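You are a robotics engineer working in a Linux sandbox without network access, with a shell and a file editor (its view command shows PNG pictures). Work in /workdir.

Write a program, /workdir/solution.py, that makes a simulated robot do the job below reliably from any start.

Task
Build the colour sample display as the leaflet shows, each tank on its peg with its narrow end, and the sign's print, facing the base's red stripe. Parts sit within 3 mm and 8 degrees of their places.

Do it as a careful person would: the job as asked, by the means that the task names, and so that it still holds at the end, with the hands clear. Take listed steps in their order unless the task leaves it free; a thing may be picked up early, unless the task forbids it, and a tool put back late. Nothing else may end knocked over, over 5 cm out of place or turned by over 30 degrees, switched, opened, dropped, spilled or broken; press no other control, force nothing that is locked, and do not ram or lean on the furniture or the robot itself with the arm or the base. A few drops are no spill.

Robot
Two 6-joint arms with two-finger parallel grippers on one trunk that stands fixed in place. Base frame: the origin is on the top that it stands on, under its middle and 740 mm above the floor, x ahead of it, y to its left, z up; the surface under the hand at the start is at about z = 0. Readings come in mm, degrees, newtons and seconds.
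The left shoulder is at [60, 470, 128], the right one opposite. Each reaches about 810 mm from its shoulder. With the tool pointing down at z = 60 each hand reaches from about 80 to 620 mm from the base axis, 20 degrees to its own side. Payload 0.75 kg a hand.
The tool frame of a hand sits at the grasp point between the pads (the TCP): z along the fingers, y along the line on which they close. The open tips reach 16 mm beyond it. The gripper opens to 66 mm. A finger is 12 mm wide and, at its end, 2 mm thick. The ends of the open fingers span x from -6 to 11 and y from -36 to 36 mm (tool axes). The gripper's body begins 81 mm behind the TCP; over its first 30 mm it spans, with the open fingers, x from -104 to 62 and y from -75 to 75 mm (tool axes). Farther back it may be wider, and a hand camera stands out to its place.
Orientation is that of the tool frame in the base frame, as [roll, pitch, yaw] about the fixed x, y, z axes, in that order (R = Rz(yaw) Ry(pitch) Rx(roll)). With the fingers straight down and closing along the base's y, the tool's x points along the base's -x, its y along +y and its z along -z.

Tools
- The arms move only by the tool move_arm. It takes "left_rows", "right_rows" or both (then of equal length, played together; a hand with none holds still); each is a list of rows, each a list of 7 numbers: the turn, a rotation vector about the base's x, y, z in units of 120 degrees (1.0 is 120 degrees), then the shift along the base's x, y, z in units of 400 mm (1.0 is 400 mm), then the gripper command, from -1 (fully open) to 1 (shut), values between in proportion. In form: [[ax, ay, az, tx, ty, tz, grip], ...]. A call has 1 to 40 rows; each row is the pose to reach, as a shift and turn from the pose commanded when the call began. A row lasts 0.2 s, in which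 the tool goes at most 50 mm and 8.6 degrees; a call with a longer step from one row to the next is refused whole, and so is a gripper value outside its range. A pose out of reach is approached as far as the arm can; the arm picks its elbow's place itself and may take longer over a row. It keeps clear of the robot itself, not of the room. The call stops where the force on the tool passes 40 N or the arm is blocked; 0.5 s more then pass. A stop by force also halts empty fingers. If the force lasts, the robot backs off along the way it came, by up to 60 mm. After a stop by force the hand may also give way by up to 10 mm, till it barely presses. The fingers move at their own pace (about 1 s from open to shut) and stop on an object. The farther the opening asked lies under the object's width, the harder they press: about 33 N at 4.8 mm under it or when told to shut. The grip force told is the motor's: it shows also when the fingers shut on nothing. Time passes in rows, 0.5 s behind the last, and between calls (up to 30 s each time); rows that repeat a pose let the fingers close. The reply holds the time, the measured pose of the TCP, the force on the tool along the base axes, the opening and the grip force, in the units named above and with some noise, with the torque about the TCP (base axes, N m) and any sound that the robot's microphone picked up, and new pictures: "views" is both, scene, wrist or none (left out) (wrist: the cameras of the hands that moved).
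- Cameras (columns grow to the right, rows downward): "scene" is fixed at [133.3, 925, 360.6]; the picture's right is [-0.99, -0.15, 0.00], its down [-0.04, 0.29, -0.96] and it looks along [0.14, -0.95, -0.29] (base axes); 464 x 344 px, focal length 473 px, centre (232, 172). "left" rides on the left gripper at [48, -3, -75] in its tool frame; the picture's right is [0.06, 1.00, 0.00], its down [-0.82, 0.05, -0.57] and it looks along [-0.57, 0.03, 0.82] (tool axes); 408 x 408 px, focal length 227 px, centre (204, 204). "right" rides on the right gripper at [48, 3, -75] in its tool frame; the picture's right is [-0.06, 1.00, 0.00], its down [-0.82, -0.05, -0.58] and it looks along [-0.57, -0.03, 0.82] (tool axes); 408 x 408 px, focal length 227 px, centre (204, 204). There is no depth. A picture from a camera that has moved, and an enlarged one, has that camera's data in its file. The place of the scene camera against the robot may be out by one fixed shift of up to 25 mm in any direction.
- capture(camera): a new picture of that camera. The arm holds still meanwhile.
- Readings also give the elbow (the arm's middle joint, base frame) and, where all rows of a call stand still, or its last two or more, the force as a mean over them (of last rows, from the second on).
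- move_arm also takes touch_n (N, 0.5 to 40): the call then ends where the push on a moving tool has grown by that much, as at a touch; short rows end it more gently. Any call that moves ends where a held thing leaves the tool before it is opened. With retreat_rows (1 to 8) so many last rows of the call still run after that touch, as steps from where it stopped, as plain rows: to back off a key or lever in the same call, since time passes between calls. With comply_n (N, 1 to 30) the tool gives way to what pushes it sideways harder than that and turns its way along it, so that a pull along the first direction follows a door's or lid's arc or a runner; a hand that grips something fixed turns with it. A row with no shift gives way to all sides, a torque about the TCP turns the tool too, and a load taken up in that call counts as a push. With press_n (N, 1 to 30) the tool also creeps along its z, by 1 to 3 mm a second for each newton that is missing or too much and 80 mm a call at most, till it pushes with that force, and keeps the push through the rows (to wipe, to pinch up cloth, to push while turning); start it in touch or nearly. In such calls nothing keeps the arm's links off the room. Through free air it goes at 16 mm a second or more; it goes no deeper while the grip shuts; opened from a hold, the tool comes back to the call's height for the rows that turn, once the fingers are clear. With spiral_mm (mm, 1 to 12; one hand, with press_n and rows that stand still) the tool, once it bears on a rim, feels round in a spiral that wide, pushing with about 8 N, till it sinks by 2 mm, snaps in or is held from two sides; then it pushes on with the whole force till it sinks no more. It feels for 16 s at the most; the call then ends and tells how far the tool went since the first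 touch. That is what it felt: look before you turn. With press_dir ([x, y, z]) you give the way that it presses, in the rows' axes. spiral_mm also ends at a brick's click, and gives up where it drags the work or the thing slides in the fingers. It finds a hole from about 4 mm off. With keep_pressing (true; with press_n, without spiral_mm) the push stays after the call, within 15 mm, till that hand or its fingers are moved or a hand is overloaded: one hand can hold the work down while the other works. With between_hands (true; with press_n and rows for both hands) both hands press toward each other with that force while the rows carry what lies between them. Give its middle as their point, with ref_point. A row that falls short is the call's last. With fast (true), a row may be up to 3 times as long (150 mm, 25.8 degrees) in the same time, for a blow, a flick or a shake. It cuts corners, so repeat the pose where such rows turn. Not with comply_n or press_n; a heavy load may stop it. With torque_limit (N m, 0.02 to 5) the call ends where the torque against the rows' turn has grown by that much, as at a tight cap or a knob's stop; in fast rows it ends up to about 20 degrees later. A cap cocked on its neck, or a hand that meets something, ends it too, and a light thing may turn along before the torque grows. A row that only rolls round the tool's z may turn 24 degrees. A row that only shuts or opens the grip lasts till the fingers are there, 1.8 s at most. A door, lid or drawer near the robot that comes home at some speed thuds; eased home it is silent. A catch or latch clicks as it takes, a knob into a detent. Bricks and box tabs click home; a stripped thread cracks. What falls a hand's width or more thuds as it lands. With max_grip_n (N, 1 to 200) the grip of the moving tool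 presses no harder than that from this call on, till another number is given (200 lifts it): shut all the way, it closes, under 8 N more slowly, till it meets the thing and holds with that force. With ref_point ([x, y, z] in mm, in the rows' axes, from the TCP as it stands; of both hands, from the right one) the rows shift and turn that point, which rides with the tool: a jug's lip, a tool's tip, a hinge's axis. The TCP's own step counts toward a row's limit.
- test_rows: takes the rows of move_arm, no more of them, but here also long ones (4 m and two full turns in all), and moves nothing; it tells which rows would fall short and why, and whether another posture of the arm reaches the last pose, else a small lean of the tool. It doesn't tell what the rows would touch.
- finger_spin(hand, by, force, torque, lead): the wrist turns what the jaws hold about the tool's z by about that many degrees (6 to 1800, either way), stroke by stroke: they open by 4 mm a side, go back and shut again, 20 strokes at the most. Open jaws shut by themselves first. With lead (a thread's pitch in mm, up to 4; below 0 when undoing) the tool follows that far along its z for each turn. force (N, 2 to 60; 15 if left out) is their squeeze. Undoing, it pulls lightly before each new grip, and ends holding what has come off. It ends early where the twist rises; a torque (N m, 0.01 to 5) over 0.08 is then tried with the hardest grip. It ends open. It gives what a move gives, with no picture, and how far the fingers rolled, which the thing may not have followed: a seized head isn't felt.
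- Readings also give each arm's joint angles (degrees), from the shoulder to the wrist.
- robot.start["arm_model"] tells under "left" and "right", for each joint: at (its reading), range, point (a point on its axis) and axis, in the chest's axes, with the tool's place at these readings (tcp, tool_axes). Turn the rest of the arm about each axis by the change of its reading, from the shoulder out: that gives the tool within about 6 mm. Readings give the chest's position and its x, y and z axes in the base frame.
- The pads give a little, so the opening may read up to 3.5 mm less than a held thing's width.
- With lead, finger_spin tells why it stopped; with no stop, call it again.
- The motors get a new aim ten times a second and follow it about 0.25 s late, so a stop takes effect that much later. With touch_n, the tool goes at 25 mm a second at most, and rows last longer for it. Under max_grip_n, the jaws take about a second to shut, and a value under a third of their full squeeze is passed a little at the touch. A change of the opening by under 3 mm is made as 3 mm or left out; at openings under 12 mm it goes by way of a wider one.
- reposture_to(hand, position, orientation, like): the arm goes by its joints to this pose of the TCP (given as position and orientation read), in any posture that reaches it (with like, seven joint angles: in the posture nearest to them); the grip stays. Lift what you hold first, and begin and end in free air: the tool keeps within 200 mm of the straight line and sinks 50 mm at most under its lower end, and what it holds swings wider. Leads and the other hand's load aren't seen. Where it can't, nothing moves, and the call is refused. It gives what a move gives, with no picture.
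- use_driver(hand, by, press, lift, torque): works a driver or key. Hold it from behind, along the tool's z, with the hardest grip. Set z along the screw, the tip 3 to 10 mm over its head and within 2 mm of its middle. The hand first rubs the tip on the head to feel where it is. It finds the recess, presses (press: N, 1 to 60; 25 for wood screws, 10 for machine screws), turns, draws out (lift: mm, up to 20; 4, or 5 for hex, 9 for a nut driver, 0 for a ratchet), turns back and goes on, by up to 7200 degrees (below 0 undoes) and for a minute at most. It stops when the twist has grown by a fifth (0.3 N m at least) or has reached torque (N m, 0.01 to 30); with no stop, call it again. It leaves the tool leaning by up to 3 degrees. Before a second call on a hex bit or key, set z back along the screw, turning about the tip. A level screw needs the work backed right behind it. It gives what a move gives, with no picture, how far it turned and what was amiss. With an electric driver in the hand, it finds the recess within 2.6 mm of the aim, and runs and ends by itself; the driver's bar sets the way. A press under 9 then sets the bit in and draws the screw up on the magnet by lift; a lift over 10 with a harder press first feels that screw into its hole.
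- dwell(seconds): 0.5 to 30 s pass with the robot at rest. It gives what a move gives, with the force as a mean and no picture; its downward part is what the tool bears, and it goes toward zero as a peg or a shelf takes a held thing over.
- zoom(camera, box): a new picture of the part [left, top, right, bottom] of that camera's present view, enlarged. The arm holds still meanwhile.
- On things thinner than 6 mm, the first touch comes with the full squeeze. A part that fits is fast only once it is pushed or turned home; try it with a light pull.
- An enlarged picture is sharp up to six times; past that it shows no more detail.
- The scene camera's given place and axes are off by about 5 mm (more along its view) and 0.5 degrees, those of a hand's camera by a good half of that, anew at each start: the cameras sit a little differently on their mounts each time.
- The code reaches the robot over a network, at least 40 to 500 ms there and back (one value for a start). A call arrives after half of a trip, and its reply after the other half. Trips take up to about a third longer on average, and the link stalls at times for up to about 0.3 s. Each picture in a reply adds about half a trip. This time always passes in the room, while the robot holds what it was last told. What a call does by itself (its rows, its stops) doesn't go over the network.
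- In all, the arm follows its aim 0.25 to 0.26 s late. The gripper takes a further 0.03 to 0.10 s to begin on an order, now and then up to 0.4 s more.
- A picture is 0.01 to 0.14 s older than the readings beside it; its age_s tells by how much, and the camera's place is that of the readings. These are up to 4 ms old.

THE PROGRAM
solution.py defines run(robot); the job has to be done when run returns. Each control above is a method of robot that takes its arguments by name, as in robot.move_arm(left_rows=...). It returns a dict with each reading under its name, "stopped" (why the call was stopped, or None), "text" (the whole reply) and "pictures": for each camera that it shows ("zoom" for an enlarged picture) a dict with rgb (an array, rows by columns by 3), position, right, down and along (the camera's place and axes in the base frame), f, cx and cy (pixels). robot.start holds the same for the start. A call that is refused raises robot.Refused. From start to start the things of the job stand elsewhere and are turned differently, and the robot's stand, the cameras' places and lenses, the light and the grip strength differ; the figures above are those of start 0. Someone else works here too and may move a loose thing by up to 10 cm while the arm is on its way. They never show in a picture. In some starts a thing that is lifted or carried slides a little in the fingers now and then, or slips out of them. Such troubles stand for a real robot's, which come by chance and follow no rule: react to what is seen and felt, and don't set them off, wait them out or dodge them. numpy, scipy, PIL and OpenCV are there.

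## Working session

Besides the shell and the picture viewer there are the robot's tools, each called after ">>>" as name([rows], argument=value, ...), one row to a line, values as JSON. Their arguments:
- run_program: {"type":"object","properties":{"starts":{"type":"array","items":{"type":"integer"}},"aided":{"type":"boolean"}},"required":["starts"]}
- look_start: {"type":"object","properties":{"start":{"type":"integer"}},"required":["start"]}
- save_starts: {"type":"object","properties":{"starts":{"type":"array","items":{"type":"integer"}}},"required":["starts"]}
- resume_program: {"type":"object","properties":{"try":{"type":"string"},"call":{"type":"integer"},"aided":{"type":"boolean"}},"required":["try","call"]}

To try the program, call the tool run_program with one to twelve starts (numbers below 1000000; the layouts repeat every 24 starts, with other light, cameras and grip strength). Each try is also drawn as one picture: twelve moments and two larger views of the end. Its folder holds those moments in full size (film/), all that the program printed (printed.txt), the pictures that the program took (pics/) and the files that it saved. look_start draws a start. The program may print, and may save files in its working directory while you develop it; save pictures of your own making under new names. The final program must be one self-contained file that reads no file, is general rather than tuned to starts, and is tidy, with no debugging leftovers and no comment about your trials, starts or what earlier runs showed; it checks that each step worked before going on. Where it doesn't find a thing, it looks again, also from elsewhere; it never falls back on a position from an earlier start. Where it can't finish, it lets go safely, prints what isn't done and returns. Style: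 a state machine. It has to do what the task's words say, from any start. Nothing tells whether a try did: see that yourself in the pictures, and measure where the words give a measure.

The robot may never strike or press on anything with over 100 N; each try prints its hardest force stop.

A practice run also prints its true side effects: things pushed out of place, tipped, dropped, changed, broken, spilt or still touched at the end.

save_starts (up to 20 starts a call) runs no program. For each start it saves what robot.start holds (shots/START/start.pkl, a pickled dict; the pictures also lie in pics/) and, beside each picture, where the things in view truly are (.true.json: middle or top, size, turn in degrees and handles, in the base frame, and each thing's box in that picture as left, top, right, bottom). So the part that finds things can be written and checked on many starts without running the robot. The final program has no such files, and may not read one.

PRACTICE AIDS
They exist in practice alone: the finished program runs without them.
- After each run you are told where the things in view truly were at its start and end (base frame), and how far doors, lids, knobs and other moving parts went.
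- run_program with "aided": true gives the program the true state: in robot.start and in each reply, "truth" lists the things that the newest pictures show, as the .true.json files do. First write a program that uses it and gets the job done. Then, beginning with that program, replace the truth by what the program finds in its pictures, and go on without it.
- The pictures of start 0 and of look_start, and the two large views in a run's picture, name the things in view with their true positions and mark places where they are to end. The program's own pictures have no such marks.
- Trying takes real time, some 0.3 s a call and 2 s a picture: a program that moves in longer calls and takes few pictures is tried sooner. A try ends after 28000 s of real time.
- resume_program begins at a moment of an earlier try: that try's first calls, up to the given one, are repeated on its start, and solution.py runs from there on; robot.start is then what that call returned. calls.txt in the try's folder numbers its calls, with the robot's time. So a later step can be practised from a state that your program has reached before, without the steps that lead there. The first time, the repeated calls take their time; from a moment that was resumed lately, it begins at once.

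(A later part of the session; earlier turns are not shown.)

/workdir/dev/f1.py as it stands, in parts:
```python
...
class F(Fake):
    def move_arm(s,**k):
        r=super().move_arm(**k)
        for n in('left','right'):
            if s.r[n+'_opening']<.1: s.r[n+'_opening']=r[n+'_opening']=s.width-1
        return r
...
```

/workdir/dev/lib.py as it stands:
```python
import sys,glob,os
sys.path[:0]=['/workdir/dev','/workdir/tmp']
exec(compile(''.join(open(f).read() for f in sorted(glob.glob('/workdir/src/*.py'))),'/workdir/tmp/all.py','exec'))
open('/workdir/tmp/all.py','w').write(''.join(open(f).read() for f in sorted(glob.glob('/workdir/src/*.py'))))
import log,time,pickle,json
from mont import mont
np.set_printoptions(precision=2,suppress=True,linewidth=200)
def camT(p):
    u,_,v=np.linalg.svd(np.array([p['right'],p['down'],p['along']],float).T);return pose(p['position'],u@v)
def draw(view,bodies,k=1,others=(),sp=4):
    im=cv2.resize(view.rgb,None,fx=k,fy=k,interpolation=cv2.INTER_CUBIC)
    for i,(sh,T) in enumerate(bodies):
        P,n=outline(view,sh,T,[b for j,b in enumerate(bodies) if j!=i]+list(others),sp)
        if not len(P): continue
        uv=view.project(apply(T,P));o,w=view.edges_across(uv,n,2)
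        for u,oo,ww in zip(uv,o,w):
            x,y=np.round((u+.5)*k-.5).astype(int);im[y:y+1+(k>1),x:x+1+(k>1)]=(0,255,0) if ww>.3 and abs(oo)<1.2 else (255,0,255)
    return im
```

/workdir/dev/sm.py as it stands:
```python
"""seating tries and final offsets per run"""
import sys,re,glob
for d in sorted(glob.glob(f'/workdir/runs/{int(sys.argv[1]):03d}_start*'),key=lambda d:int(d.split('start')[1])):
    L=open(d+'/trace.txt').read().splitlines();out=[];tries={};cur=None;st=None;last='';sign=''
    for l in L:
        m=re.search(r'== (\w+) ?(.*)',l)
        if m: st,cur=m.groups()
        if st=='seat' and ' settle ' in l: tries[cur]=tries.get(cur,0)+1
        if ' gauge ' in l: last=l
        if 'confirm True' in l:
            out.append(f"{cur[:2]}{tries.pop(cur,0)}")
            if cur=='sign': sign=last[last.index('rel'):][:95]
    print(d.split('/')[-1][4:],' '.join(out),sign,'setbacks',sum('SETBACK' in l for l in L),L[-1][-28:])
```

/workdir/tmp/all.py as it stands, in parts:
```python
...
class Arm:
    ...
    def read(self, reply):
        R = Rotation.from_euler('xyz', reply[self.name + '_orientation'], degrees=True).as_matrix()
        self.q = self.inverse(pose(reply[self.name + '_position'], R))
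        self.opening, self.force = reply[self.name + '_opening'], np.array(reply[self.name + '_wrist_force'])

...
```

```bash
cd /workdir/dev && cat fake.py | head -70; cat f1.py; cat sl2.py
```

```text
"""kinematic stand-in robot for offline checks"""
from lib import *
class Fake:
    class Refused(Exception): pass
    def __init__(s,start=0):
        s.start=pickle.load(open(f'/workdir/shots/{start}/start.pkl','rb'));s.r={k:v for k,v in s.start.items()};s.calls=0;s.rows=0
        s.arms={n:Arm(s,n) for n in('left','right')};s.cmd={n:a.forward(a.aim) for n,a in s.arms.items()}
    def move_arm(s,**k):
        s.calls+=1
        for n,a in s.arms.items():
            if n+'_rows' in k:
                rows=np.array(k[n+'_rows']);s.rows+=len(rows);assert len(rows)<=40
                Ts=[s.cmd[n]]+[nudge(s.cmd[n],r[:6]*([120]*3+[400]*3)) for r in rows]
                for A,B in zip(Ts,Ts[1:]): d=difference(A,B);assert norm(d[:3])<8.6 and norm(d[3:])<50,d
                s.cmd[n]=Ts[-1];q=a.inverse(Ts[-1]);a.q=q+SAG*a.loads(q);T=a.forward(a.q)
                s.r[n+'_position']=T[:3,3];s.r[n+'_orientation']=Rotation.from_matrix(T[:3,:3]).as_euler('xyz',degrees=True);s.r[n+'_opening']=33*(1-rows[-1][6])
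        return dict(s.r,stopped=None)
    def capture(s,camera):
        a=s.arms[camera];T=a.forward(a.q)@a.nominal_mount
        return {'pictures':{camera:dict(s.start['pictures'][camera],position=T[:3,3],right=T[:3,0],down=T[:3,1],along=T[:3,2])}}
    def note(s,*a): pass
def mkview(c,p,name,opening=66,other_q=None,other_opening=66):
    a=c.left if name=='left' else c.right
    a.q=a.inverse(camT(p)@inv(a.nominal_mount));a.opening=opening
    if other_q is not None: a.other.q,a.other.opening=other_q,other_opening
    return View(a,p)
def truth(L,which=0):
    """every thing listed in the log (first sighting of each)"""
    out={}
    for n,k,r in L:
        tr=r.get('truth') or []
        for t in (tr['things'] if isinstance(tr,dict) else tr):
            key=t['name']+str(np.round(np.array(t['centre'])/8))
            out.setdefault(key,t)
    return list(out.values())
def views_of(L,c):
    V=[];p=None
    for n,k,r in L:
        if n in('capture','zoom'): p=list(r['pictures'].values())[0];tr=r.get('truth')
        if n=='note' and k[0]=='view':
            v=mkview(c,p,k[1],k[3],k[4],k[5]);v.truth=tr;v.file=p['file'];V.append(v)
    return V
"""dry run of the whole state machine against the kinematic stand-in, with edge finding stubbed"""
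from q1 import *
import fake,lib
class F(Fake):
    def move_arm(s,**k):
        r=super().move_arm(**k)
        for n in('left','right'):
            if s.r[n+'_opening']<.1: s.r[n+'_opening']=r[n+'_opening']=s.width-1
        return r
    def zoom(s,camera,box): return {'pictures':{'zoom':s.capture(camera)['pictures'][camera]}}
lib.locate=lambda V,sh,T,*a,**k:Fit(T,np.eye(6),np.ones(100))
lib.View.edges_across=lambda s,uv,n,r:(np.zeros(len(uv)),np.ones(len(uv)))
lib.shows_colour=lambda *a:True
lib.print_side_right=lambda v,T:T
import q1;q1.Fake=F
for s in map(int,sys.argv[1:]):
    lib.Gauging.home=lambda s,a=0:True;c,sc,pl=setup(s);b=Builder(c.robot);b.cell,b.scout,b.planner,b.hands=c,sc,pl,Hands(c,sc,pl);t=time.time();ev=[]
    co=b.hands.close_on
    def close(part,T,hold,*a): c.robot.width=hold.width;co(part,T,hold,*a)
    b.hands.close_on=close;rec=b.recover
    def recover(e): ev.append(f'{b.part.name}: {e}');return rec(e)
    b.recover=recover;b.survey=b.choose_part;b.run()
    print(s,sum(p.seated for p in c.parts),'calls',c.robot.calls,'rows',c.robot.rows,f'{time.time()-t:.0f}s',ev[:6],flush=True)
from replay import *
import re
for d in sorted(glob.glob('/workdir/runs/0*_start*')):
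    r,s=re.match(r'.*/(\d+)_start(\d+)',d).groups()
    if int(r)<int(sys.argv[1]) or not os.path.exists(d+'/trace.txt'): continue
    L=open(d+'/trace.txt').read().splitlines()
    hits=[i for i,l in enumerate(L) if 'SETBACK' in l and 'left the' in l and 'FORCED' not in L[i-1]]
    if not hits: continue
    R=Run(f'{int(r)}_{s}')
    for i in hits:
        n=int(re.match(r'\[(\d+)',L[i]).group(1));st=next(l for l in L[i::-1] if '==' in l);cl=next(l for l in L[i::-1] if 'closed' in l);n0=int(re.match(r'\[(\d+)',cl).group(1))
        k=R.calls[n];arm='left' if 'left_rows' in k[1] else 'right'
        p0,p1=np.array(R.calls[n0][2][arm+'_position']),np.array(k[2][arm+'_position'])
        print(r,s,n,st.split('==')[1],'calls since',n-n0,f"t {k[2]['time']-R.calls[n0][2]['time']:.1f}",'moved',(p1-p0).round(),re.search('SETBACK (.{20})',L[i]).group(1))
```

```bash
cd /workdir/dev && cat > f2.py <<'E'
"""dry run with stops injected into long moves"""
import sys
src=open('f1.py').read().replace("        r=super().move_arm(**k)\n","""        key=next(n for n in k if n.endswith('_rows'));s.long=getattr(s,'long',0)+(len(k[key])>12)
        hit=len(k[key])>12 and s.long%9==0
        if hit: k[key]=k[key][:7]
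        r=super().move_arm(**k)
        if hit: r['stopped']='the arm was blocked'
""")
exec(src)
E
python3 f2.py 3 & python3 sl2.py 20; wait
```

```text
020 100 178  pick shelf calls since 2 t 2.4 moved [ 0.  0. 19.] stopped in row 1 (le
020 100 503  seat yellow tank calls since 3 t 4.4 moved [ 4. -2. 77.] stopped in row 1 (ri
020 102 160  seat shelf calls since 6 t 21.8 moved [  5. 211. 121.] stopped in row 7 (le
020 111 467  pick yellow tank calls since 2 t 2.5 moved [ 2.  1. 23.] stopped in row 1 (ri
021 116 387  pick red tank calls since 2 t 4.3 moved [-1. -0. 74.] stopped in row 5 (ri
021 119 270  pick blue tank calls since 2 t 3.4 moved [ 2.  2. 63.] stopped in row 4 (ri
023 127 342  pick black tank calls since 1 t 2.2 moved [ 2.  1. 23.] stopped in row 4 (ri
023 129 294  pick purple tank calls since 2 t 4.1 moved [ 0. -0. 77.] stopped in row 5 (ri
023 129 487  pick white tank calls since 2 t 4.1 moved [ 0. -2. 72.] stopped in row 4 (ri
023 131 473  seat yellow tank calls since 3 t 6.0 moved [  3. 170. 104.] stopped in row 7 (ri
The left arm was not parked: the arm was blocked.
3 13 calls 551 rows 2227 59s ['shelf: the fingers did not get round the part', 'shelf: the arm was blocked', 'blue tank: the fingers did not get round the part', 'blue tank: the fingers did not get round the part', 'blue tank: the fingers did not get round the part', 'blue tank: the fingers did not get round the part']
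```

>>> run_program(starts=[136,137,138,139,140,141,142,143,144,145,146,147])

```text
start 136: the program ran to its end; ended at 1151 s after 624 calls; force stops 0; side effects: none; picture: runs/024_start136/film.png
truly, at the start (base frame, mm): black display base middle [276.0, -3.0, 10.0], turned 48.0 degrees; stepped side panel middle [340.0, 364.0, 64.0], turned -81.0 degrees; stepped side panel middle [333.0, 409.0, 64.0], turned -81.0 degrees; pegged shelf middle [423.0, 234.0, 17.0], turned 1.0 degrees; pegged shelf middle [399.0, -229.0, 23.0], turned -1.0 degrees; red sample tank middle [518.0, -479.0, 13.0], turned -146.0 degrees; orange sample tank middle [251.0, -419.0, 13.0], turned 8.0 degrees; yellow sample tank middle [142.0, -239.0, 13.0], turned 90.0 degrees; green sample tank middle [292.0, -304.0, 13.0], turned 99.0 degrees; blue sample tank middle [531.0, -383.0, 13.0], turned 10.0 degrees; purple sample tank middle [696.0, -301.0, 13.0], turned 167.0 degrees; black sample tank middle [402.0, -361.0, 13.0], turned 31.0 degrees; white sample tank middle [480.0, -343.0, 13.0], turned 3.0 degrees; teal header sign middle [338.0, 319.0, 40.0], turned 9.0 degrees; shelf rest middle [380.0, 200.0, 8.0], turned 0.0 degrees; shelf rest middle [399.0, -229.0, 8.0], turned -1.0 degrees
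truly, at the end (base frame, mm): black display base middle [276.0, -3.0, 10.0], turned 48.0 degrees; stepped side panel middle [193.0, -82.0, 66.0], turned 48.0 degrees; stepped side panel middle [345.0, 88.0, 66.0], turned 48.0 degrees; pegged shelf middle [256.0, 15.0, 95.0], turned -132.0 degrees; pegged shelf middle [303.0, -28.0, 57.0], turned 48.0 degrees; red sample tank middle [249.0, -87.0, 69.0], turned 47.0 degrees; orange sample tank middle [285.0, -47.0, 69.0], turned 46.0 degrees; yellow sample tank middle [321.0, -8.0, 69.0], turned 47.0 degrees; green sample tank middle [358.0, 33.0, 69.0], turned 48.0 degrees; blue sample tank middle [202.0, -45.0, 107.0], turned 48.0 degrees; purple sample tank middle [238.0, -4.0, 107.0], turned 48.0 degrees; black sample tank middle [274.0, 36.0, 107.0], turned 48.0 degrees; white sample tank middle [310.0, 76.0, 107.0], turned 48.0 degrees; teal header sign middle [223.0, 43.0, 132.0], turned 48.0 degrees; teal vinyl stripe middle [402.0, 486.0, 70.0], turned -180.0 degrees; short black film piece middle [380.0, 562.0, 70.0], turned -180.0 degrees

start 137: the program ran to its end; ended at 1217 s after 638 calls; force stops 0; side effects: none; picture: runs/024_start137/film.png
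truly, at the start (base frame, mm): black display base middle [293.0, 31.0, 10.0], turned -80.0 degrees; stepped side panel middle [316.0, 413.0, 64.0], turned -87.0 degrees; stepped side panel middle [314.0, 458.0, 64.0], turned -87.0 degrees; pegged shelf middle [280.0, 254.0, 23.0], turned -5.0 degrees; pegged shelf middle [391.0, -185.0, 23.0], turned 3.0 degrees; red sample tank middle [639.0, -210.0, 13.0], turned 110.0 degrees; yellow sample tank middle [484.0, -406.0, 13.0], turned -5.0 degrees; green sample tank middle [237.0, -328.0, 13.0], turned 32.0 degrees; blue sample tank middle [149.0, -201.0, 13.0], turned -52.0 degrees; purple sample tank middle [464.0, -30.0, 13.0], turned 112.0 degrees; black sample tank middle [324.0, -308.0, 13.0], turned 11.0 degrees; white sample tank middle [421.0, -370.0, 13.0], turned 46.0 degrees; teal header sign middle [310.0, 368.0, 40.0], turned 3.0 degrees; shelf rest middle [391.0, -185.0, 8.0], turned 3.0 degrees; shelf rest middle [352.0, 238.0, 8.0], turned -11.0 degrees; sample display leaflet middle [641.0, 89.0, 133.0], turned -94.0 degrees
truly, at the end (base frame, mm): black display base middle [294.0, 31.0, 10.0], turned -80.0 degrees; stepped side panel middle [282.0, 145.0, 66.0], turned -80.0 degrees; stepped side panel middle [323.0, -80.0, 66.0], turned -80.0 degrees; pegged shelf middle [322.0, 36.0, 95.0], turned -80.0 degrees; pegged shelf middle [259.0, 25.0, 57.0], turned -80.0 degrees; red sample tank middle [244.0, 104.0, 69.0], turned -79.0 degrees; orange sample tank middle [254.0, 52.0, 69.0], turned -80.0 degrees; yellow sample tank middle [264.0, -1.0, 69.0], turned -80.0 degrees; green sample tank middle [273.0, -55.0, 69.0], turned -80.0 degrees; blue sample tank middle [308.0, 116.0,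 107.0], turned -80.0 degrees; purple sample tank middle [317.0, 62.0, 107.0], turned -80.0 degrees; black sample tank middle [327.0, 9.0, 107.0], turned -80.0 degrees; white sample tank middle [337.0, -44.0, 107.0], turned -80.0 degrees; teal header sign middle [363.0, 42.0, 132.0], turned -80.0 degrees; teal vinyl stripe middle [402.0, 536.0, 70.0], turned -180.0 degrees; slotted rack middle [307.0, 414.0, 9.0], turned -87.0 degrees

start 138: the program ran to its end; ended at 1251 s after 678 calls; force stops 0; side effects: none; picture: runs/024_start138/film.png
truly, at the start (base frame, mm): black display base middle [358.0, -23.0, 10.0], turned -85.0 degrees; stepped side panel middle [378.0, 382.0, 64.0], turned -90.0 degrees; stepped side panel middle [378.0, 427.0, 64.0], turned -90.0 degrees; pegged shelf middle [331.0, 216.0, 23.0], turned 9.0 degrees; pegged shelf middle [424.0, -221.0, 23.0], turned 0.0 degrees; red sample tank middle [352.0, -364.0, 13.0], turned 76.0 degrees; orange sample tank middle [558.0, -305.0, 13.0], turned 149.0 degrees; yellow sample tank middle [344.0, -504.0, 13.0], turned 90.0 degrees; green sample tank middle [208.0, -166.0, 13.0], turned -123.0 degrees; blue sample tank middle [473.0, -425.0, 13.0], turned 14.0 degrees; purple sample tank middle [512.0, -105.0, 13.0], turned -132.0 degrees; black sample tank middle [372.0, -303.0, 13.0], turned -104.0 degrees; white sample tank middle [104.0, -340.0, 13.0], turned 49.0 degrees; teal header sign middle [369.0, 337.0, 40.0], turned 0.0 degrees; shelf rest middle [424.0, -221.0, 8.0], turned 0.0 degrees; sample display leaflet middle [664.0, -30.0, 133.0], turned -90.0 degrees
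truly, at the end (base frame, mm): black display base middle [358.0, -23.0, 10.0], turned -85.0 degrees; stepped side panel middle [357.0, 92.0, 66.0], turned -85.0 degrees; stepped side panel middle [378.0, -135.0, 66.0], turned -85.0 degrees; pegged shelf middle [387.0, -20.0, 95.0], turned 95.0 degrees; pegged shelf middle [323.0, -26.0, 57.0], turned -85.0 degrees; red sample tank middle [316.0, 55.0, 69.0], turned -84.0 degrees; orange sample tank middle [321.0, 1.0, 69.0], turned -85.0 degrees; yellow sample tank middle [326.0, -53.0, 69.0], turned -84.0 degrees; green sample tank middle [331.0, -106.0, 69.0], turned -83.0 degrees; blue sample tank middle [380.0, 60.0, 107.0], turned -85.0 degrees; purple sample tank middle [385.0, 6.0, 107.0], turned -86.0 degrees; black sample tank middle [389.0, -47.0, 107.0], turned -85.0 degrees; white sample tank middle [395.0, -100.0, 107.0], turned -85.0 degrees; teal header sign middle [428.0, -16.0, 132.0], turned -85.0 degrees; teal vinyl stripe middle [402.0, 486.0, 70.0], turned -180.0 degrees; short black film piece middle [380.0, 562.0, 70.0], turned -180.0 degrees

start 139: the program ran to its end; ended at 958 s after 578 calls; force stops 0; side effects: none; picture: runs/024_start139/film.png
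truly, at the start (base frame, mm): black display base middle [213.0, -20.0, 10.0], turned -82.0 degrees; stepped side panel middle [338.0, 326.0, 64.0], turned -96.0 degrees; stepped side panel middle [342.0, 371.0, 64.0], turned -96.0 degrees; pegged shelf middle [462.0, 59.0, 7.0], turned 100.0 degrees; pegged shelf middle [303.0, -269.0, 23.0], turned 8.0 degrees; red sample tank middle [651.0, -356.0, 13.0], turned 144.0 degrees; orange sample tank middle [396.0, -159.0, 13.0], turned 90.0 degrees; yellow sample tank middle [461.0, -370.0, 13.0], turned -55.0 degrees; green sample tank middle [168.0, -360.0, 13.0], turned -36.0 degrees; blue sample tank middle [481.0, -255.0, 13.0], turned -154.0 degrees; purple sample tank middle [419.0, -453.0, 13.0], turned -39.0 degrees; black sample tank middle [264.0, -391.0, 13.0], turned -53.0 degrees; white sample tank middle [498.0, -446.0, 13.0], turned 73.0 degrees; teal header sign middle [325.0, 282.0, 40.0], turned -6.0 degrees; shelf rest middle [303.0, -269.0, 8.0], turned 8.0 degrees; shelf rest middle [352.0, 208.0, 8.0], turned -4.0 degrees
truly, at the end (base frame, mm): black display base middle [213.0, -19.0, 10.0], turned -82.0 degrees; stepped side panel middle [206.0, 95.0, 66.0], turned -82.0 degrees; stepped side panel middle [239.0, -131.0, 66.0], turned -82.0 degrees; pegged shelf middle [242.0, -15.0, 95.0], turned 99.0 degrees; pegged shelf middle [179.0, -24.0, 57.0], turned 98.0 degrees; red sample tank middle [167.0, 56.0, 69.0], turned -82.0 degrees; orange sample tank middle [175.0, 3.0, 69.0], turned -81.0 degrees; yellow sample tank middle [183.0, -50.0, 69.0], turned -81.0 degrees; green sample tank middle [191.0, -104.0, 69.0], turned -82.0 degrees; blue sample tank middle [230.0, 65.0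, 107.0], turned -82.0 degrees; purple sample tank middle [238.0, 12.0, 107.0], turned -81.0 degrees; black sample tank middle [246.0, -42.0, 107.0], turned -81.0 degrees; white sample tank middle [254.0, -94.0, 107.0], turned -81.0 degrees; teal header sign middle [283.0, -9.0, 132.0], turned -82.0 degrees; slotted rack middle [329.0, 327.0, 9.0], turned -96.0 degrees; shelf rest middle [303.0, -269.0, 8.0], turned 8.0 degrees

start 140: the program ran to its end; ended at 917 s after 579 calls; force stops 0; side effects: none; picture: runs/024_start140/film.png
truly, at the start (base frame, mm): black display base middle [242.0, 7.0, 10.0], turned 163.0 degrees; stepped side panel middle [366.0, 315.0, 64.0], turned -93.0 degrees; stepped side panel middle [369.0, 360.0, 64.0], turned -93.0 degrees; pegged shelf middle [506.0, 100.0, 7.0], turned 86.0 degrees; pegged shelf middle [332.0, -217.0, 23.0], turned 8.0 degrees; red sample tank middle [501.0, -193.0, 13.0], turned -13.0 degrees; yellow sample tank middle [656.0, -447.0, 13.0], turned 87.0 degrees; green sample tank middle [394.0, -495.0, 13.0], turned -3.0 degrees; blue sample tank middle [328.0, -350.0, 13.0], turned -93.0 degrees; purple sample tank middle [462.0, -371.0, 13.0], turned 131.0 degrees; white sample tank middle [474.0, -116.0, 13.0], turned -30.0 degrees; teal header sign middle [355.0, 271.0, 40.0], turned -3.0 degrees; shelf rest middle [380.0, 200.0, 8.0], turned 0.0 degrees; shelf rest middle [332.0, -217.0, 8.0], turned 8.0 degrees; slotted rack middle [357.0, 315.0, 9.0], turned -93.0 degrees; sample display leaflet middle [663.0, -14.0, 133.0], turned -89.0 degrees
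truly, at the end (base frame, mm): black display base middle [242.0, 7.0, 10.0], turned 163.0 degrees; stepped side panel middle [349.0, -35.0, 66.0], turned 163.0 degrees; stepped side panel middle [131.0, 31.0, 66.0], turned 163.0 degrees; pegged shelf middle [235.0, -20.0, 95.0], turned 163.0 degrees; pegged shelf middle [253.0, 41.0, 57.0], turned -17.0 degrees; red sample tank middle [331.0, 19.0, 69.0], turned 163.0 degrees; orange sample tank middle [279.0, 33.0, 69.0], turned 164.0 degrees; yellow sample tank middle [227.0, 49.0, 69.0], turned 164.0 degrees; green sample tank middle [176.0, 65.0, 69.0], turned 164.0 degrees; blue sample tank middle [312.0, -43.0, 107.0], turned 163.0 degrees; purple sample tank middle [261.0, -27.0, 107.0], turned 164.0 degrees; black sample tank middle [209.0, -12.0, 107.0], turned 163.0 degrees; white sample tank middle [157.0, 4.0, 107.0], turned 164.0 degrees; teal header sign middle [224.0, -61.0, 132.0], turned 163.0 degrees; teal vinyl stripe middle [402.0, 486.0, 70.0], turned -180.0 degrees; slotted rack middle [357.0, 316.0, 9.0], turned -93.0 degrees

start 141: the program ran to its end; ended at 1074 s after 672 calls; force stops 0; side effects: none; picture: runs/024_start141/film.png
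truly, at the start (base frame, mm): black display base middle [377.0, 57.0, 10.0], turned 84.0 degrees; stepped side panel middle [351.0, 377.0, 64.0], turned -92.0 degrees; stepped side panel middle [353.0, 422.0, 64.0], turned -92.0 degrees; pegged shelf middle [341.0, 257.0, 23.0], turned 2.0 degrees; pegged shelf middle [342.0, -166.0, 23.0], turned 2.0 degrees; red sample tank middle [128.0, -252.0, 13.0], turned -84.0 degrees; orange sample tank middle [358.0, -413.0, 13.0], turned -82.0 degrees; yellow sample tank middle [530.0, -351.0, 13.0], turned 114.0 degrees; green sample tank middle [97.0, -326.0, 13.0], turned 3.0 degrees; blue sample tank middle [243.0, -418.0, 13.0], turned 0.0 degrees; purple sample tank middle [351.0, -310.0, 13.0], turned 48.0 degrees; black sample tank middle [116.0, -75.0, 13.0], turned -20.0 degrees; white sample tank middle [180.0, -61.0, 13.0], turned 177.0 degrees; teal header sign middle [340.0, 333.0, 40.0], turned -2.0 degrees; shelf rest middle [342.0, -166.0, 8.0], turned 2.0 degrees; sample display leaflet middle [621.0, 8.0, 133.0], turned -90.0 degrees
truly, at the end (base frame, mm): black display base middle [377.0, 57.0, 10.0], turned 84.0 degrees; stepped side panel middle [356.0, -56.0, 66.0], turned 84.0 degrees; stepped side panel middle [381.0, 171.0, 66.0], turned 84.0 degrees; pegged shelf middle [350.0, 60.0, 95.0], turned 84.0 degrees; pegged shelf middle [413.0, 53.0, 57.0], turned 84.0 degrees; red sample tank middle [404.0, -28.0, 69.0], turned 85.0 degrees; orange sample tank middle [410.0, 26.0, 69.0], turned 82.0 degrees; yellow sample tank middle [416.0, 79.0, 69.0], turned 84.0 degrees; green sample tank middle [422.0, 133.0, 69.0], turned 85.0 degrees; blue sample tank middle [341.0, -21.0, 107.0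], turned 84.0 degrees; purple sample tank middle [347.0, 33.0, 107.0], turned 84.0 degrees; black sample tank middle [353.0, 87.0, 107.0], turned 84.0 degrees; white sample tank middle [358.0, 141.0, 107.0], turned 84.0 degrees; teal header sign middle [308.0, 64.0, 132.0], turned 84.0 degrees; teal vinyl stripe middle [352.0, 536.0, 70.0], turned -180.0 degrees; slotted rack middle [342.0, 378.0, 9.0], turned -92.0 degrees

start 142: the program ran to its end; ended at 1230 s after 647 calls; force stops 0; side effects: none; picture: runs/024_start142/film.png
truly, at the start (base frame, mm): black display base middle [276.0, 61.0, 10.0], turned 0.0 degrees; stepped side panel middle [413.0, 399.0, 64.0], turned -105.0 degrees; stepped side panel middle [425.0, 442.0, 64.0], turned -105.0 degrees; pegged shelf middle [295.0, 259.0, 23.0], turned 0.0 degrees; pegged shelf middle [339.0, -187.0, 23.0], turned -2.0 degrees; red sample tank middle [346.0, -304.0, 13.0], turned -92.0 degrees; orange sample tank middle [634.0, -213.0, 13.0], turned 125.0 degrees; yellow sample tank middle [436.0, -90.0, 13.0], turned -87.0 degrees; green sample tank middle [53.0, -203.0, 13.0], turned -44.0 degrees; blue sample tank middle [315.0, -69.0, 13.0], turned 72.0 degrees; purple sample tank middle [290.0, -428.0, 13.0], turned -148.0 degrees; black sample tank middle [143.0, -141.0, 13.0], turned 173.0 degrees; white sample tank middle [550.0, -213.0, 13.0], turned 50.0 degrees; teal header sign middle [392.0, 358.0, 40.0], turned -15.0 degrees; sample display leaflet middle [581.0, 52.0, 133.0], turned -90.0 degrees; slotted rack middle [404.0, 401.0, 9.0], turned -105.0 degrees
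truly, at the end (base frame, mm): black display base middle [276.0, 62.0, 10.0], turned 0.0 degrees; stepped side panel middle [162.0, 72.0, 66.0], turned 0.0 degrees; stepped side panel middle [390.0, 70.0, 66.0], turned 0.0 degrees; pegged shelf middle [276.0, 26.0, 57.0], turned 180.0 degrees; pegged shelf middle [277.0, 90.0, 95.0], turned 179.0 degrees; red sample tank middle [196.0, 27.0, 69.0], turned -1.0 degrees; orange sample tank middle [249.0, 26.0, 69.0], turned -3.0 degrees; yellow sample tank middle [304.0, 26.0, 69.0], turned 0.0 degrees; green sample tank middle [358.0, 25.0, 69.0], turned 0.0 degrees; blue sample tank middle [196.0, 90.0, 107.0], turned -1.0 degrees; purple sample tank middle [250.0, 90.0, 107.0], turned -1.0 degrees; black sample tank middle [304.0, 89.0, 107.0], turned -2.0 degrees; white sample tank middle [358.0, 88.0, 107.0], turned -1.0 degrees; teal header sign middle [276.0, 132.0, 132.0], turned 0.0 degrees; short black film piece middle [330.0, 612.0, 70.0], turned -180.0 degrees; slotted rack middle [403.0, 401.0, 9.0], turned -105.0 degrees

start 143: the program ran to its end; ended at 1152 s after 589 calls; force stops 0; side effects: none; picture: runs/024_start143/film.png
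truly, at the start (base frame, mm): black display base middle [326.0, -53.0, 10.0], turned -89.0 degrees; stepped side panel middle [359.0, 308.0, 64.0], turned -87.0 degrees; stepped side panel middle [356.0, 353.0, 64.0], turned -87.0 degrees; pegged shelf middle [285.0, 182.0, 22.0], turned 18.0 degrees; pegged shelf middle [353.0, -259.0, 23.0], turned 2.0 degrees; red sample tank middle [271.0, -575.0, 13.0], turned -16.0 degrees; orange sample tank middle [330.0, -429.0, 13.0], turned 21.0 degrees; yellow sample tank middle [452.0, -111.0, 13.0], turned -166.0 degrees; green sample tank middle [79.0, -266.0, 13.0], turned -51.0 degrees; blue sample tank middle [456.0, -438.0, 13.0], turned 176.0 degrees; purple sample tank middle [549.0, -473.0, 13.0], turned 78.0 degrees; black sample tank middle [486.0, -334.0, 13.0], turned 60.0 degrees; white sample tank middle [453.0, -571.0, 13.0], turned -132.0 degrees; teal header sign middle [352.0, 262.0, 40.0], turned 3.0 degrees; teal vinyl stripe middle [402.0, 436.0, 70.0], turned -180.0 degrees; short black film piece middle [380.0, 512.0, 70.0], turned -180.0 degrees
truly, at the end (base frame, mm): black display base middle [326.0, -53.0, 10.0], turned -89.0 degrees; stepped side panel middle [334.0, 61.0, 66.0], turned -89.0 degrees; stepped side panel middle [336.0, -167.0, 66.0], turned -89.0 degrees; pegged shelf middle [291.0, -53.0, 57.0], turned -89.0 degrees; pegged shelf middle [355.0, -52.0, 95.0], turned 91.0 degrees; orange sample tank middle [290.0, -26.0, 69.0], turned -88.0 degrees; yellow sample tank middle [291.0, -80.0, 69.0], turned -90.0 degrees; green sample tank middle [292.0, -134.0, 69.0], turned -91.0 degrees; blue sample tank middle [354.0, 29.0, 107.0], turned -89.0 degrees; purple sample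 tank middle [355.0, -25.0, 107.0], turned -87.0 degrees; black sample tank middle [355.0, -79.0, 107.0], turned -88.0 degrees; white sample tank middle [356.0, -133.0, 107.0], turned -90.0 degrees; teal header sign middle [396.0, -51.0, 132.0], turned -89.0 degrees; teal vinyl stripe middle [402.0, 436.0, 70.0], turned -180.0 degrees; short black film piece middle [380.0, 512.0, 70.0], turned -180.0 degrees; slotted rack middle [349.0, 307.0, 9.0], turned -87.0 degrees

start 144: the program ran to its end; ended at 1084 s after 615 calls; force stops 0; side effects: none; picture: runs/024_start144/film.png
truly, at the start (base frame, mm): black display base middle [227.0, 12.0, 10.0], turned -170.0 degrees; stepped side panel middle [333.0, 395.0, 64.0], turned -98.0 degrees; stepped side panel middle [339.0, 440.0, 64.0], turned -98.0 degrees; pegged shelf middle [261.0, 238.0, 20.0], turned 4.0 degrees; pegged shelf middle [279.0, -164.0, 23.0], turned 9.0 degrees; red sample tank middle [427.0, -39.0, 13.0], turned -91.0 degrees; orange sample tank middle [364.0, -290.0, 13.0], turned 129.0 degrees; yellow sample tank middle [571.0, -222.0, 13.0], turned -38.0 degrees; green sample tank middle [207.0, -266.0, 13.0], turned -85.0 degrees; blue sample tank middle [123.0, -280.0, 13.0], turned 34.0 degrees; purple sample tank middle [284.0, -338.0, 13.0], turned -86.0 degrees; black sample tank middle [418.0, -429.0, 13.0], turned 107.0 degrees; white sample tank middle [457.0, -351.0, 13.0], turned -11.0 degrees; teal header sign middle [317.0, 352.0, 40.0], turned -8.0 degrees; sample display leaflet middle [607.0, 50.0, 133.0], turned -93.0 degrees; shelf rest middle [377.0, 231.0, 8.0], turned -19.0 degrees
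truly, at the end (base frame, mm): black display base middle [227.0, 12.0, 10.0], turned -170.0 degrees; stepped side panel middle [340.0, 24.0, 66.0], turned -170.0 degrees; stepped side panel middle [116.0, -17.0, 66.0], turned -170.0 degrees; pegged shelf middle [232.0, -15.0, 95.0], turned -170.0 degrees; pegged shelf middle [220.0, 48.0, 57.0], turned -170.0 degrees; red sample tank middle [300.0, 63.0, 69.0], turned -170.0 degrees; orange sample tank middle [247.0, 53.0, 69.0], turned -168.0 degrees; yellow sample tank middle [194.0, 43.0, 69.0], turned -170.0 degrees; green sample tank middle [140.0, 34.0, 69.0], turned -171.0 degrees; blue sample tank middle [311.0, 0.0, 107.0], turned -169.0 degrees; purple sample tank middle [258.0, -10.0, 107.0], turned -170.0 degrees; black sample tank middle [205.0, -19.0, 107.0], turned -168.0 degrees; white sample tank middle [152.0, -29.0, 107.0], turned -169.0 degrees; teal header sign middle [238.0, -56.0, 132.0], turned -170.0 degrees; teal vinyl stripe middle [352.0, 536.0, 70.0], turned -180.0 degrees; slotted rack middle [323.0, 398.0, 9.0], turned -98.0 degrees

start 145: the program ran to its end; ended at 1212 s after 629 calls; force stops 0; side effects: none; picture: runs/024_start145/film.png
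truly, at the start (base frame, mm): black display base middle [311.0, 57.0, 10.0], turned -82.0 degrees; stepped side panel middle [299.0, 362.0, 64.0], turned -85.0 degrees; stepped side panel middle [296.0, 407.0, 64.0], turned -85.0 degrees; pegged shelf middle [504.0, 121.0, 15.0], turned -92.0 degrees; pegged shelf middle [400.0, -178.0, 23.0], turned 1.0 degrees; red sample tank middle [236.0, -158.0, 13.0], turned 168.0 degrees; orange sample tank middle [210.0, -284.0, 13.0], turned -86.0 degrees; yellow sample tank middle [436.0, -480.0, 13.0], turned -110.0 degrees; green sample tank middle [286.0, -262.0, 13.0], turned 1.0 degrees; blue sample tank middle [395.0, -307.0, 13.0], turned 97.0 degrees; purple sample tank middle [143.0, -362.0, 13.0], turned -54.0 degrees; black sample tank middle [356.0, -395.0, 13.0], turned 10.0 degrees; white sample tank middle [492.0, -269.0, 13.0], turned -101.0 degrees; teal header sign middle [294.0, 317.0, 40.0], turned 5.0 degrees; shelf rest middle [395.0, 248.0, 8.0], turned 3.0 degrees; shelf rest middle [400.0, -178.0, 8.0], turned 1.0 degrees
truly, at the end (base frame, mm): black display base middle [311.0, 56.0, 10.0], turned -82.0 degrees; stepped side panel middle [304.0, 171.0, 66.0], turned -82.0 degrees; stepped side panel middle [337.0, -55.0, 66.0], turned -81.0 degrees; pegged shelf middle [276.0, 52.0, 57.0], turned -81.0 degrees; pegged shelf middle [340.0, 61.0, 95.0], turned -82.0 degrees; red sample tank middle [264.0, 132.0, 69.0], turned -81.0 degrees; orange sample tank middle [272.0, 78.0, 69.0], turned -82.0 degrees; yellow sample tank middle [280.0, 25.0, 69.0], turned -81.0 degrees; green sample tank middle [288.0, -28.0, 69.0], turned -81.0 degrees; blue sample tank middle [328.0, 141.0, 107.0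], turned -81.0 degrees; purple sample tank middle [335.0, 87.0, 107.0], turned -82.0 degrees; black sample tank middle [344.0, 35.0, 107.0], turned -82.0 degrees; white sample tank middle [352.0, -19.0, 107.0], turned -81.0 degrees; teal header sign middle [381.0, 67.0, 132.0], turned -82.0 degrees; teal vinyl stripe middle [402.0, 536.0, 70.0], turned -180.0 degrees; slotted rack middle [289.0, 362.0, 9.0], turned -86.0 degrees

start 146: the program ran to its end; ended at 1202 s after 607 calls; force stops 0; side effects: none; picture: runs/024_start146/film.png
truly, at the start (base frame, mm): black display base middle [326.0, -72.0, 10.0], turned -91.0 degrees; stepped side panel middle [296.0, 325.0, 64.0], turned -88.0 degrees; stepped side panel middle [295.0, 370.0, 64.0], turned -88.0 degrees; pegged shelf middle [197.0, 168.0, 23.0], turned 169.0 degrees; pegged shelf middle [124.0, -271.0, 16.0], turned 2.0 degrees; red sample tank middle [461.0, -432.0, 13.0], turned 77.0 degrees; orange sample tank middle [466.0, -131.0, 13.0], turned -70.0 degrees; yellow sample tank middle [303.0, -398.0, 13.0], turned 50.0 degrees; green sample tank middle [495.0, -568.0, 13.0], turned -91.0 degrees; blue sample tank middle [614.0, -353.0, 13.0], turned -20.0 degrees; purple sample tank middle [472.0, -261.0, 13.0], turned -173.0 degrees; black sample tank middle [561.0, -452.0, 13.0], turned 118.0 degrees; white sample tank middle [486.0, -341.0, 13.0], turned -171.0 degrees; teal header sign middle [289.0, 280.0, 40.0], turned 2.0 degrees; shelf rest middle [265.0, 169.0, 8.0], turned -2.0 degrees; shelf rest middle [305.0, -266.0, 8.0], turned -3.0 degrees
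truly, at the end (base frame, mm): black display base middle [326.0, -72.0, 10.0], turned -91.0 degrees; stepped side panel middle [338.0, 42.0, 66.0], turned -91.0 degrees; stepped side panel middle [333.0, -186.0, 66.0], turned -91.0 degrees; pegged shelf middle [355.0, -73.0, 95.0], turned -91.0 degrees; pegged shelf middle [290.0, -71.0, 57.0], turned 89.0 degrees; red sample tank middle [292.0, 10.0, 69.0], turned -91.0 degrees; orange sample tank middle [291.0, -44.0, 69.0], turned -92.0 degrees; yellow sample tank middle [290.0, -98.0, 69.0], turned -88.0 degrees; green sample tank middle [289.0, -152.0, 69.0], turned -93.0 degrees; blue sample tank middle [357.0, 8.0, 107.0], turned -92.0 degrees; purple sample tank middle [356.0, -46.0, 107.0], turned -92.0 degrees; black sample tank middle [354.0, -100.0, 107.0], turned -92.0 degrees; white sample tank middle [353.0, -154.0, 107.0], turned -92.0 degrees; teal header sign middle [396.0, -74.0, 132.0], turned -91.0 degrees; teal vinyl stripe middle [402.0, 436.0, 70.0], turned -180.0 degrees; short black film piece middle [380.0, 512.0, 70.0], turned -180.0 degrees

start 147: the program ran to its end; ended at 889 s after 557 calls; force stops 0; side effects: none; picture: runs/024_start147/film.png
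truly, at the start (base frame, mm): black display base middle [277.0, -36.0, 10.0], turned 4.0 degrees; stepped side panel middle [325.0, 346.0, 64.0], turned -94.0 degrees; stepped side panel middle [328.0, 391.0, 64.0], turned -94.0 degrees; pegged shelf middle [380.0, 159.0, 23.0], turned -9.0 degrees; pegged shelf middle [330.0, -247.0, 23.0], turned 9.0 degrees; red sample tank middle [403.0, -363.0, 13.0], turned -17.0 degrees; orange sample tank middle [388.0, -471.0, 13.0], turned 126.0 degrees; yellow sample tank middle [597.0, -302.0, 13.0], turned -153.0 degrees; green sample tank middle [235.0, -353.0, 13.0], turned 47.0 degrees; blue sample tank middle [499.0, -387.0, 13.0], turned 151.0 degrees; purple sample tank middle [515.0, -141.0, 13.0], turned -127.0 degrees; black sample tank middle [218.0, -438.0, 13.0], turned 179.0 degrees; white sample tank middle [485.0, -6.0, 13.0], turned -7.0 degrees; teal header sign middle [313.0, 302.0, 40.0], turned -4.0 degrees; shelf rest middle [330.0, -247.0, 8.0], turned 9.0 degrees; sample display leaflet middle [669.0, -10.0, 133.0], turned -90.0 degrees
truly, at the end (base frame, mm): black display base middle [277.0, -36.0, 10.0], turned 4.0 degrees; stepped side panel middle [163.0, -34.0, 66.0], turned 4.0 degrees; stepped side panel middle [390.0, -18.0, 66.0], turned 4.0 degrees; pegged shelf middle [275.0, -7.0, 95.0], turned -176.0 degrees; pegged shelf middle [280.0, -71.0, 57.0], turned -176.0 degrees; red sample tank middle [199.0, -76.0, 69.0], turned 5.0 degrees; orange sample tank middle [254.0, -72.0, 69.0], turned 4.0 degrees; yellow sample tank middle [307.0, -69.0, 69.0], turned 4.0 degrees; green sample tank middle [361.0, -65.0, 69.0], turned 3.0 degrees; blue sample tank middle [195.0, -13.0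, 107.0], turned 3.0 degrees; purple sample tank middle [248.0, -9.0, 107.0], turned 5.0 degrees; black sample tank middle [303.0, -5.0, 107.0], turned 5.0 degrees; white sample tank middle [357.0, -2.0, 107.0], turned 5.0 degrees; teal header sign middle [273.0, 34.0, 132.0], turned 4.0 degrees; teal vinyl stripe middle [402.0, 486.0, 70.0], turned -180.0 degrees; short black film piece middle [380.0, 562.0, 70.0], turned -180.0 degrees
```

```bash
cd /workdir/dev; python3 sm.py 24; grep -h SETBACK ../runs/024_start*/trace.txt | cut -c1-140; python3 sl2.py 24; cat x10.py
```

```text
start136 si1 si1 sh1 sh1 bl1 pu1 bl1 wh1 re1 or1 ye1 gr1 si1 rel [ 1.  -0.1  0.  -0.4  1.  -0.1] true  1.0s setbacks 1 [624 1151s] END 13 cpu 346
start137 si1 si1 sh1 sh1 bl1 pu1 bl1 wh1 re1 or1 ye1 gr1 si2 rel [ 0.8 -0.1 -0.1  0.2  0.2  0.8] true  1.2s setbacks 0 [638 1216s] END 13 cpu 205
start138 si1 si1 sh1 sh1 bl1 pu1 bl1 wh1 re1 or1 ye1 gr1 si1 rel [ 0.8 -0.1  0.1 -0.3  0.2  0.4] true  1.0s setbacks 2 [678 1251s] END 13 cpu 369
start139 si1 si1 sh1 sh1 bl1 pu1 bl1 wh1 re1 or1 ye1 gr1 si3 rel [0.4 0.3 0.1 0.1 0.2 0. ] true  1.0s setbacks 0 [578 958s] END 13 cpu 189
start140 si1 si1 sh1 sh1 bl1 pu1 bl1 wh1 re1 or1 ye1 gr1 si1 rel [-0.2  0.  -0.1 -1.   0.1 -0. ] true  1.0s setbacks 0 [579 917s] END 13 cpu 178
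start141 si1 si1 sh1 sh1 bl1 pu1 bl1 wh1 re1 or1 ye1 gr2 si2 rel [-0.2  0.1  0.  -0.1 -0.2  0. ] true  1.2s setbacks 0 [672 1074s] END 13 cpu 194
start142 si1 si1 sh1 sh1 bl1 pu1 bl1 wh1 re1 or1 ye1 gr1 si1 rel [-0.6 -0.  -0.1 -0.3 -0.4  0.1] true  0.9s setbacks 2 [647 1230s] END 13 cpu 388
start143 si1 si1 sh1 sh1 bl1 pu1 bl1 wh1 re1 or1 ye1 gr1 si1 rel [ 0.9  0.2  0.2 -0.8 -0.5  0.3] true  1.8s setbacks 0 [589 1152s] END 13 cpu 257
start144 si1 si1 sh1 sh1 bl1 pu1 bl1 wh1 re1 or1 ye1 gr1 si1 rel [-1.2 -0.3 -0.1  0.6 -1.2  0.2] true  1.1s setbacks 0 [615 1084s] END 13 cpu 202
start145 si1 si1 sh1 sh1 bl1 pu1 bl1 wh1 re1 or1 ye1 gr1 si2 rel [ 0.3 -0.  -0.   0.2  0.2  0.1] true  1.2s setbacks 1 [629 1212s] END 13 cpu 295
start146 si1 si1 sh1 sh1 bl1 pu1 bl1 wh1 re1 or1 ye1 gr1 si3 rel [0.3 0.2 0.  0.3 0.3 0. ] true  1.1s setbacks 1 [607 1202s] END 13 cpu 201
start147 si1 si1 sh1 sh1 bl1 pu1 bl1 wh1 re1 or1 ye1 gr1 si2 rel [0.1 0.  0.1 0.1 0.4 0.1] true  1.0s setbacks 0 [557 889s] END 13 cpu 170
[252 478s] !!! SETBACK the fingers did not shut on the part openings [66.0, 24.8]
[125 274s] !!! SETBACK the fingers did not shut on the part openings [5.3, 0.0]
[424 815s] !!! SETBACK stopped in row 5 (right hand): the held thing left the tool; the commanded pose is now the measured one openings [44.
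[233 436s] !!! SETBACK stopped in row 1 (right hand): the held thing left the tool; the commanded pose is now the measured one openings [66.
[503 978s] !!! SETBACK the fingers did not shut on the part openings [44.0, 0.0]
[162 340s] !!! SETBACK stopped in row 5 (left hand): the held thing left the tool; the commanded pose is now the measured one openings [0.0,
[423 885s] !!! SETBACK the fingers did not shut on the part openings [65.9, 0.0]
024 138 424  pick white tank calls since 2 t 3.4 moved [-0. -0. 76.] stopped in row 5 (ri
024 142 233  pick blue tank calls since 2 t 2.6 moved [ 1. -0. 24.] stopped in row 1 (ri
024 145 162  pick shelf calls since 2 t 4.3 moved [ 0. -0. 80.] stopped in row 5 (le
def forced(robot,b):
    c=b.cell;rng=np.random.default_rng(int(robot.start['left_position'][0]*10+robot.start['right_position'][0]*1000));pick=Hands.pick
    c.parts=c.panels+c.shelves+[c.sign];todo=c.panels+[c.shelves[rng.integers(2)],c.sign]
    def picked(s,part,hold):
        pick(s,part,hold);a=hold.arm
        if part in todo:
            todo.remove(part);k=rng.choice([0.3,3,8])
            tool=nudge(shifted(a.tool,rng.uniform(-35,5)*Z),np.r_[rng.normal(0,k/2,2),0,rng.normal(0,k,2),0])
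            if part.shape is SHELF: tool=a.tool@pose(PAD,rx(rng.choice([-35,35])))@pose(-PAD)
            if a.room(tool)>3: a.go(tool,0.5)
            say('FORCED DROP',part.name,k,P(part.body[1]));a.set_opening(hold.width+5);a.set_opening(0);s.check_grip(a)
    Hands.pick=picked
    def truth(s,*a):
        p=b.part
        if p is not None: say('   truth',[(t['centre'],t['yaw'],t['tilt']) for t in CTX['last'].get('truth') or [] if {PANEL:'side panel',SHELF:'pegged',SIGN:'header'}.get(p.shape,'?') in t['name']])
    wrap(Scout,'recognise',lambda *a:truth(*a))
HOOKS={'cell':forced}
```

```bash
cd /workdir/dev && for s in 136 138 146; do echo == $s; grep -B6 -A5 "did not shut" ../runs/024_start$s/trace.txt | cut -c1-190; done; echo; grep -B6 -A12 "SETBACK" ../runs/024_start145/trace.txt | cut -c1-190
```

```text
== 136
[241 457s] == find_part purple tank
[245 466s]  recognise purple tank True [ 704.4 -294.1   -0.1] y167.5 t0.4 d [ 0.2 -0.1  0.5 -1.8  1.  -0. ] q [0.82, 0.43] 1.2s
[245 466s]  plan ('18.7', 'right', 'R0', 29.5, array([ 0. ,  8. , 16.7]), 'lean 26', 'goal [95.8 57.6  0. ]') 2.3s
[245 466s] == pick purple tank
[248 472s]  recognise purple tank True [ 703.9 -294.8   -0.1] y167.3 t0.4 d [-0.1 -0.1 -0.2 -0.4 -0.7 -0. ] q [0.83] 0.1s
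[251 477s]   settle 2 steps, off 0.9 F 6.7
[252 478s] !!! SETBACK the fingers did not shut on the part openings [66.0, 24.8]
[254 481s] == find_part purple tank
[257 486s]  recognise purple tank True [ 711.1 -292.2    0.1] y161.3 t0.1 d [-0.3  0.4 -6.   7.2  2.7  0.2] q [0.79, 0.38, 0.8, 0.48, 0.62, 0.6, 0.43, 0.6, 0.49, 0.36, 0.57, 0.44, 0.42, 0.4,
[257 486s]  plan ('16.4', 'right', 'R0', 29.5, array([ 0. ,  8. , 13.4]), 'lean 32', 'goal [ 424.1 -428.9    0. ]') 1.4s
[257 486s] == pick purple tank
[260 515s]  recognise purple tank True [ 712.  -291.9    0.1] y160.6 t0.1 d [ 0.   0.  -0.6  0.9  0.2 -0. ] q [0.75] 0.1s
== 138
[107 242s]  recognise side panel True [377.6 429.2  23.1] y-89.5 t2.4 d [-0.2 -2.3  0.4  1.8  0.4  5.4] q [0.84] 0.5s
[111 248s]   settle 3 steps, off 1.9 F 2.9
[112 249s]   closed 5.3
[114 252s]  plan ('10.1', 'left', 'H', 6, array([-0. , 31.8, 49.8]), 'lean 15', 'goal [ 339.  -159.4  102.1]') 0.2s
[114 252s] == hand_over side panel
[124 273s]   settle 3 steps, off 1.2 F 1.4
[125 274s] !!! SETBACK the fingers did not shut on the part openings [5.3, 0.0]
[127 277s]  plan ('9.8', 'left', 'H', 6, array([-0.8, 37.4, 50.7]), 'lean 18', 'goal [ 312.8 -129.6   94. ]') 0.2s
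[127 277s] == hand_over side panel
[135 287s]   settle 3 steps, off 1.3 F 1.8
[136 288s]   closed 5.3
[139 292s]  plan ('0.9', 'right', 'D', 6, array([ 0. , -1.6, 52. ]), 'lean 45', 'goal [ 375.5 -134.3   20. ]') 0.1s
== 146
[410 857s] == find_part orange tank
[415 867s]  recognise orange tank True [ 464.  -126.8   -0.1] y-70.8 t0.6 d [-0.   0.   0.1 -1.2  1.3 -0. ] q [0.78, 0.5] 1.2s
[415 867s]  plan ('3.4', 'right', 'D', 29.5, array([0., 8., 7.]), 'lean 0', 'goal [291. -41.  56.]') 0.3s
[415 867s] == pick orange tank
[418 875s]  recognise orange tank True [ 467.  -127.6   -0. ] y-70.3 t0.7 d [ 0.   0.   0.6  3.  -0.8  0. ] q [0.86] 0.5s
[422 883s]   settle 3 steps, off 0.4 F -1.6
[423 885s] !!! SETBACK the fingers did not shut on the part openings [65.9, 0.0]
[425 888s] == find_part orange tank
[428 892s]  recognise orange tank False [ 467.  -127.6   -0. ] y-70.3 t0.7 d [0. 0. 0. 0. 0. 0.] q [0.02, 0.01] 1.5s
[429 892s]  identify orange tank [ 476.7 -190.     0. ] y-60.4 t0.2 0.8s
[431 898s]  recognise orange tank True [ 476.7 -190.9   -0. ] y-60.3 t0.1 d [ 0.   0.1  0.1 -0.  -0.9 -0. ] q [0.89, 0.49] 0.7s
[431 898s]  plan ('9.3', 'right', 'D', 29.5, array([0., 8., 7.]), 'lean 0', 'goal [291. -41.  56.]') 0.3s

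[152 323s]  recognise shelf True [502.1 119.4  15.4] y88.2 t15.7 d [ 0.5 11.4  0.2  0.5  0.8 -0.6] q [0.92] 0.1s
[152 323s]  plan ('5.7', 'left', 'D', 56, array([25. ,  0. , -3.2]), 'lean 16', 'goal [273.9  49.7  56. ]') 0.5s
[152 323s] == pick shelf
[154 327s]  recognise shelf True [501.2 118.7  15.4] y88.1 t16.1 d [-0.1  0.5 -0.  -0.9 -0.7 -0.1] q [0.96] 0.1s
[159 334s]   settle 4 steps, off 1.8 F 10.8
[160 336s]   closed 55.5
[162 340s] !!! SETBACK stopped in row 5 (left hand): the held thing left the tool; the commanded pose is now the measured one openings [0.0, 66.1]
[164 343s] == find_part shelf
[166 348s]  recognise shelf True [502.9 121.4  15.3] y88.2 t16.8 d [-0.2  0.7  0.1  1.7  2.7 -0.1] q [0.95, 0.95] 0.2s
[166 348s]  plan ('7.4', 'left', 'D', 56, array([50. ,  0. , -3.2]), 'lean 16', 'goal [273.9  49.7  56. ]') 0.5s
[166 348s] == pick shelf
[168 354s]  recognise shelf True [502.3 121.4  15.2] y88.3 t17.3 d [ 0.3  0.5 -0.  -0.6  0.  -0.1] q [0.94, 0.98] 0.2s
[171 358s]   settle 2 steps, off 2.9 F 11.1
[172 360s]   closed 55.5
[174 364s]  plan ('1.1', 'left', 'D', 56, array([50.3,  0.2, -1.3]), 'lean 16', 'goal [273.9  49.7  56. ]') 0.3s
[174 364s] == seat shelf
[180 376s]   observer True 1.4s
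[182 376s]   gauge a0.79/56/0.7 a0.86/239/1.6 q 0.91/530 slid [-0.   0.4 -0.3  0.  -0.5 -0.5] rel [-0.   0.4 -0.1 -1.2  6.2 76.6] true  0.9s
[185 379s]   gauge a0.89/132/1.3 a0.88/274/0.9 q 0.93/528 slid [-0.   0.3 -0.2 -0.1 -0.  -0.1] rel [ 0.  -0.2  0.3  0.3  6.9 20. ] true  1.4s
```

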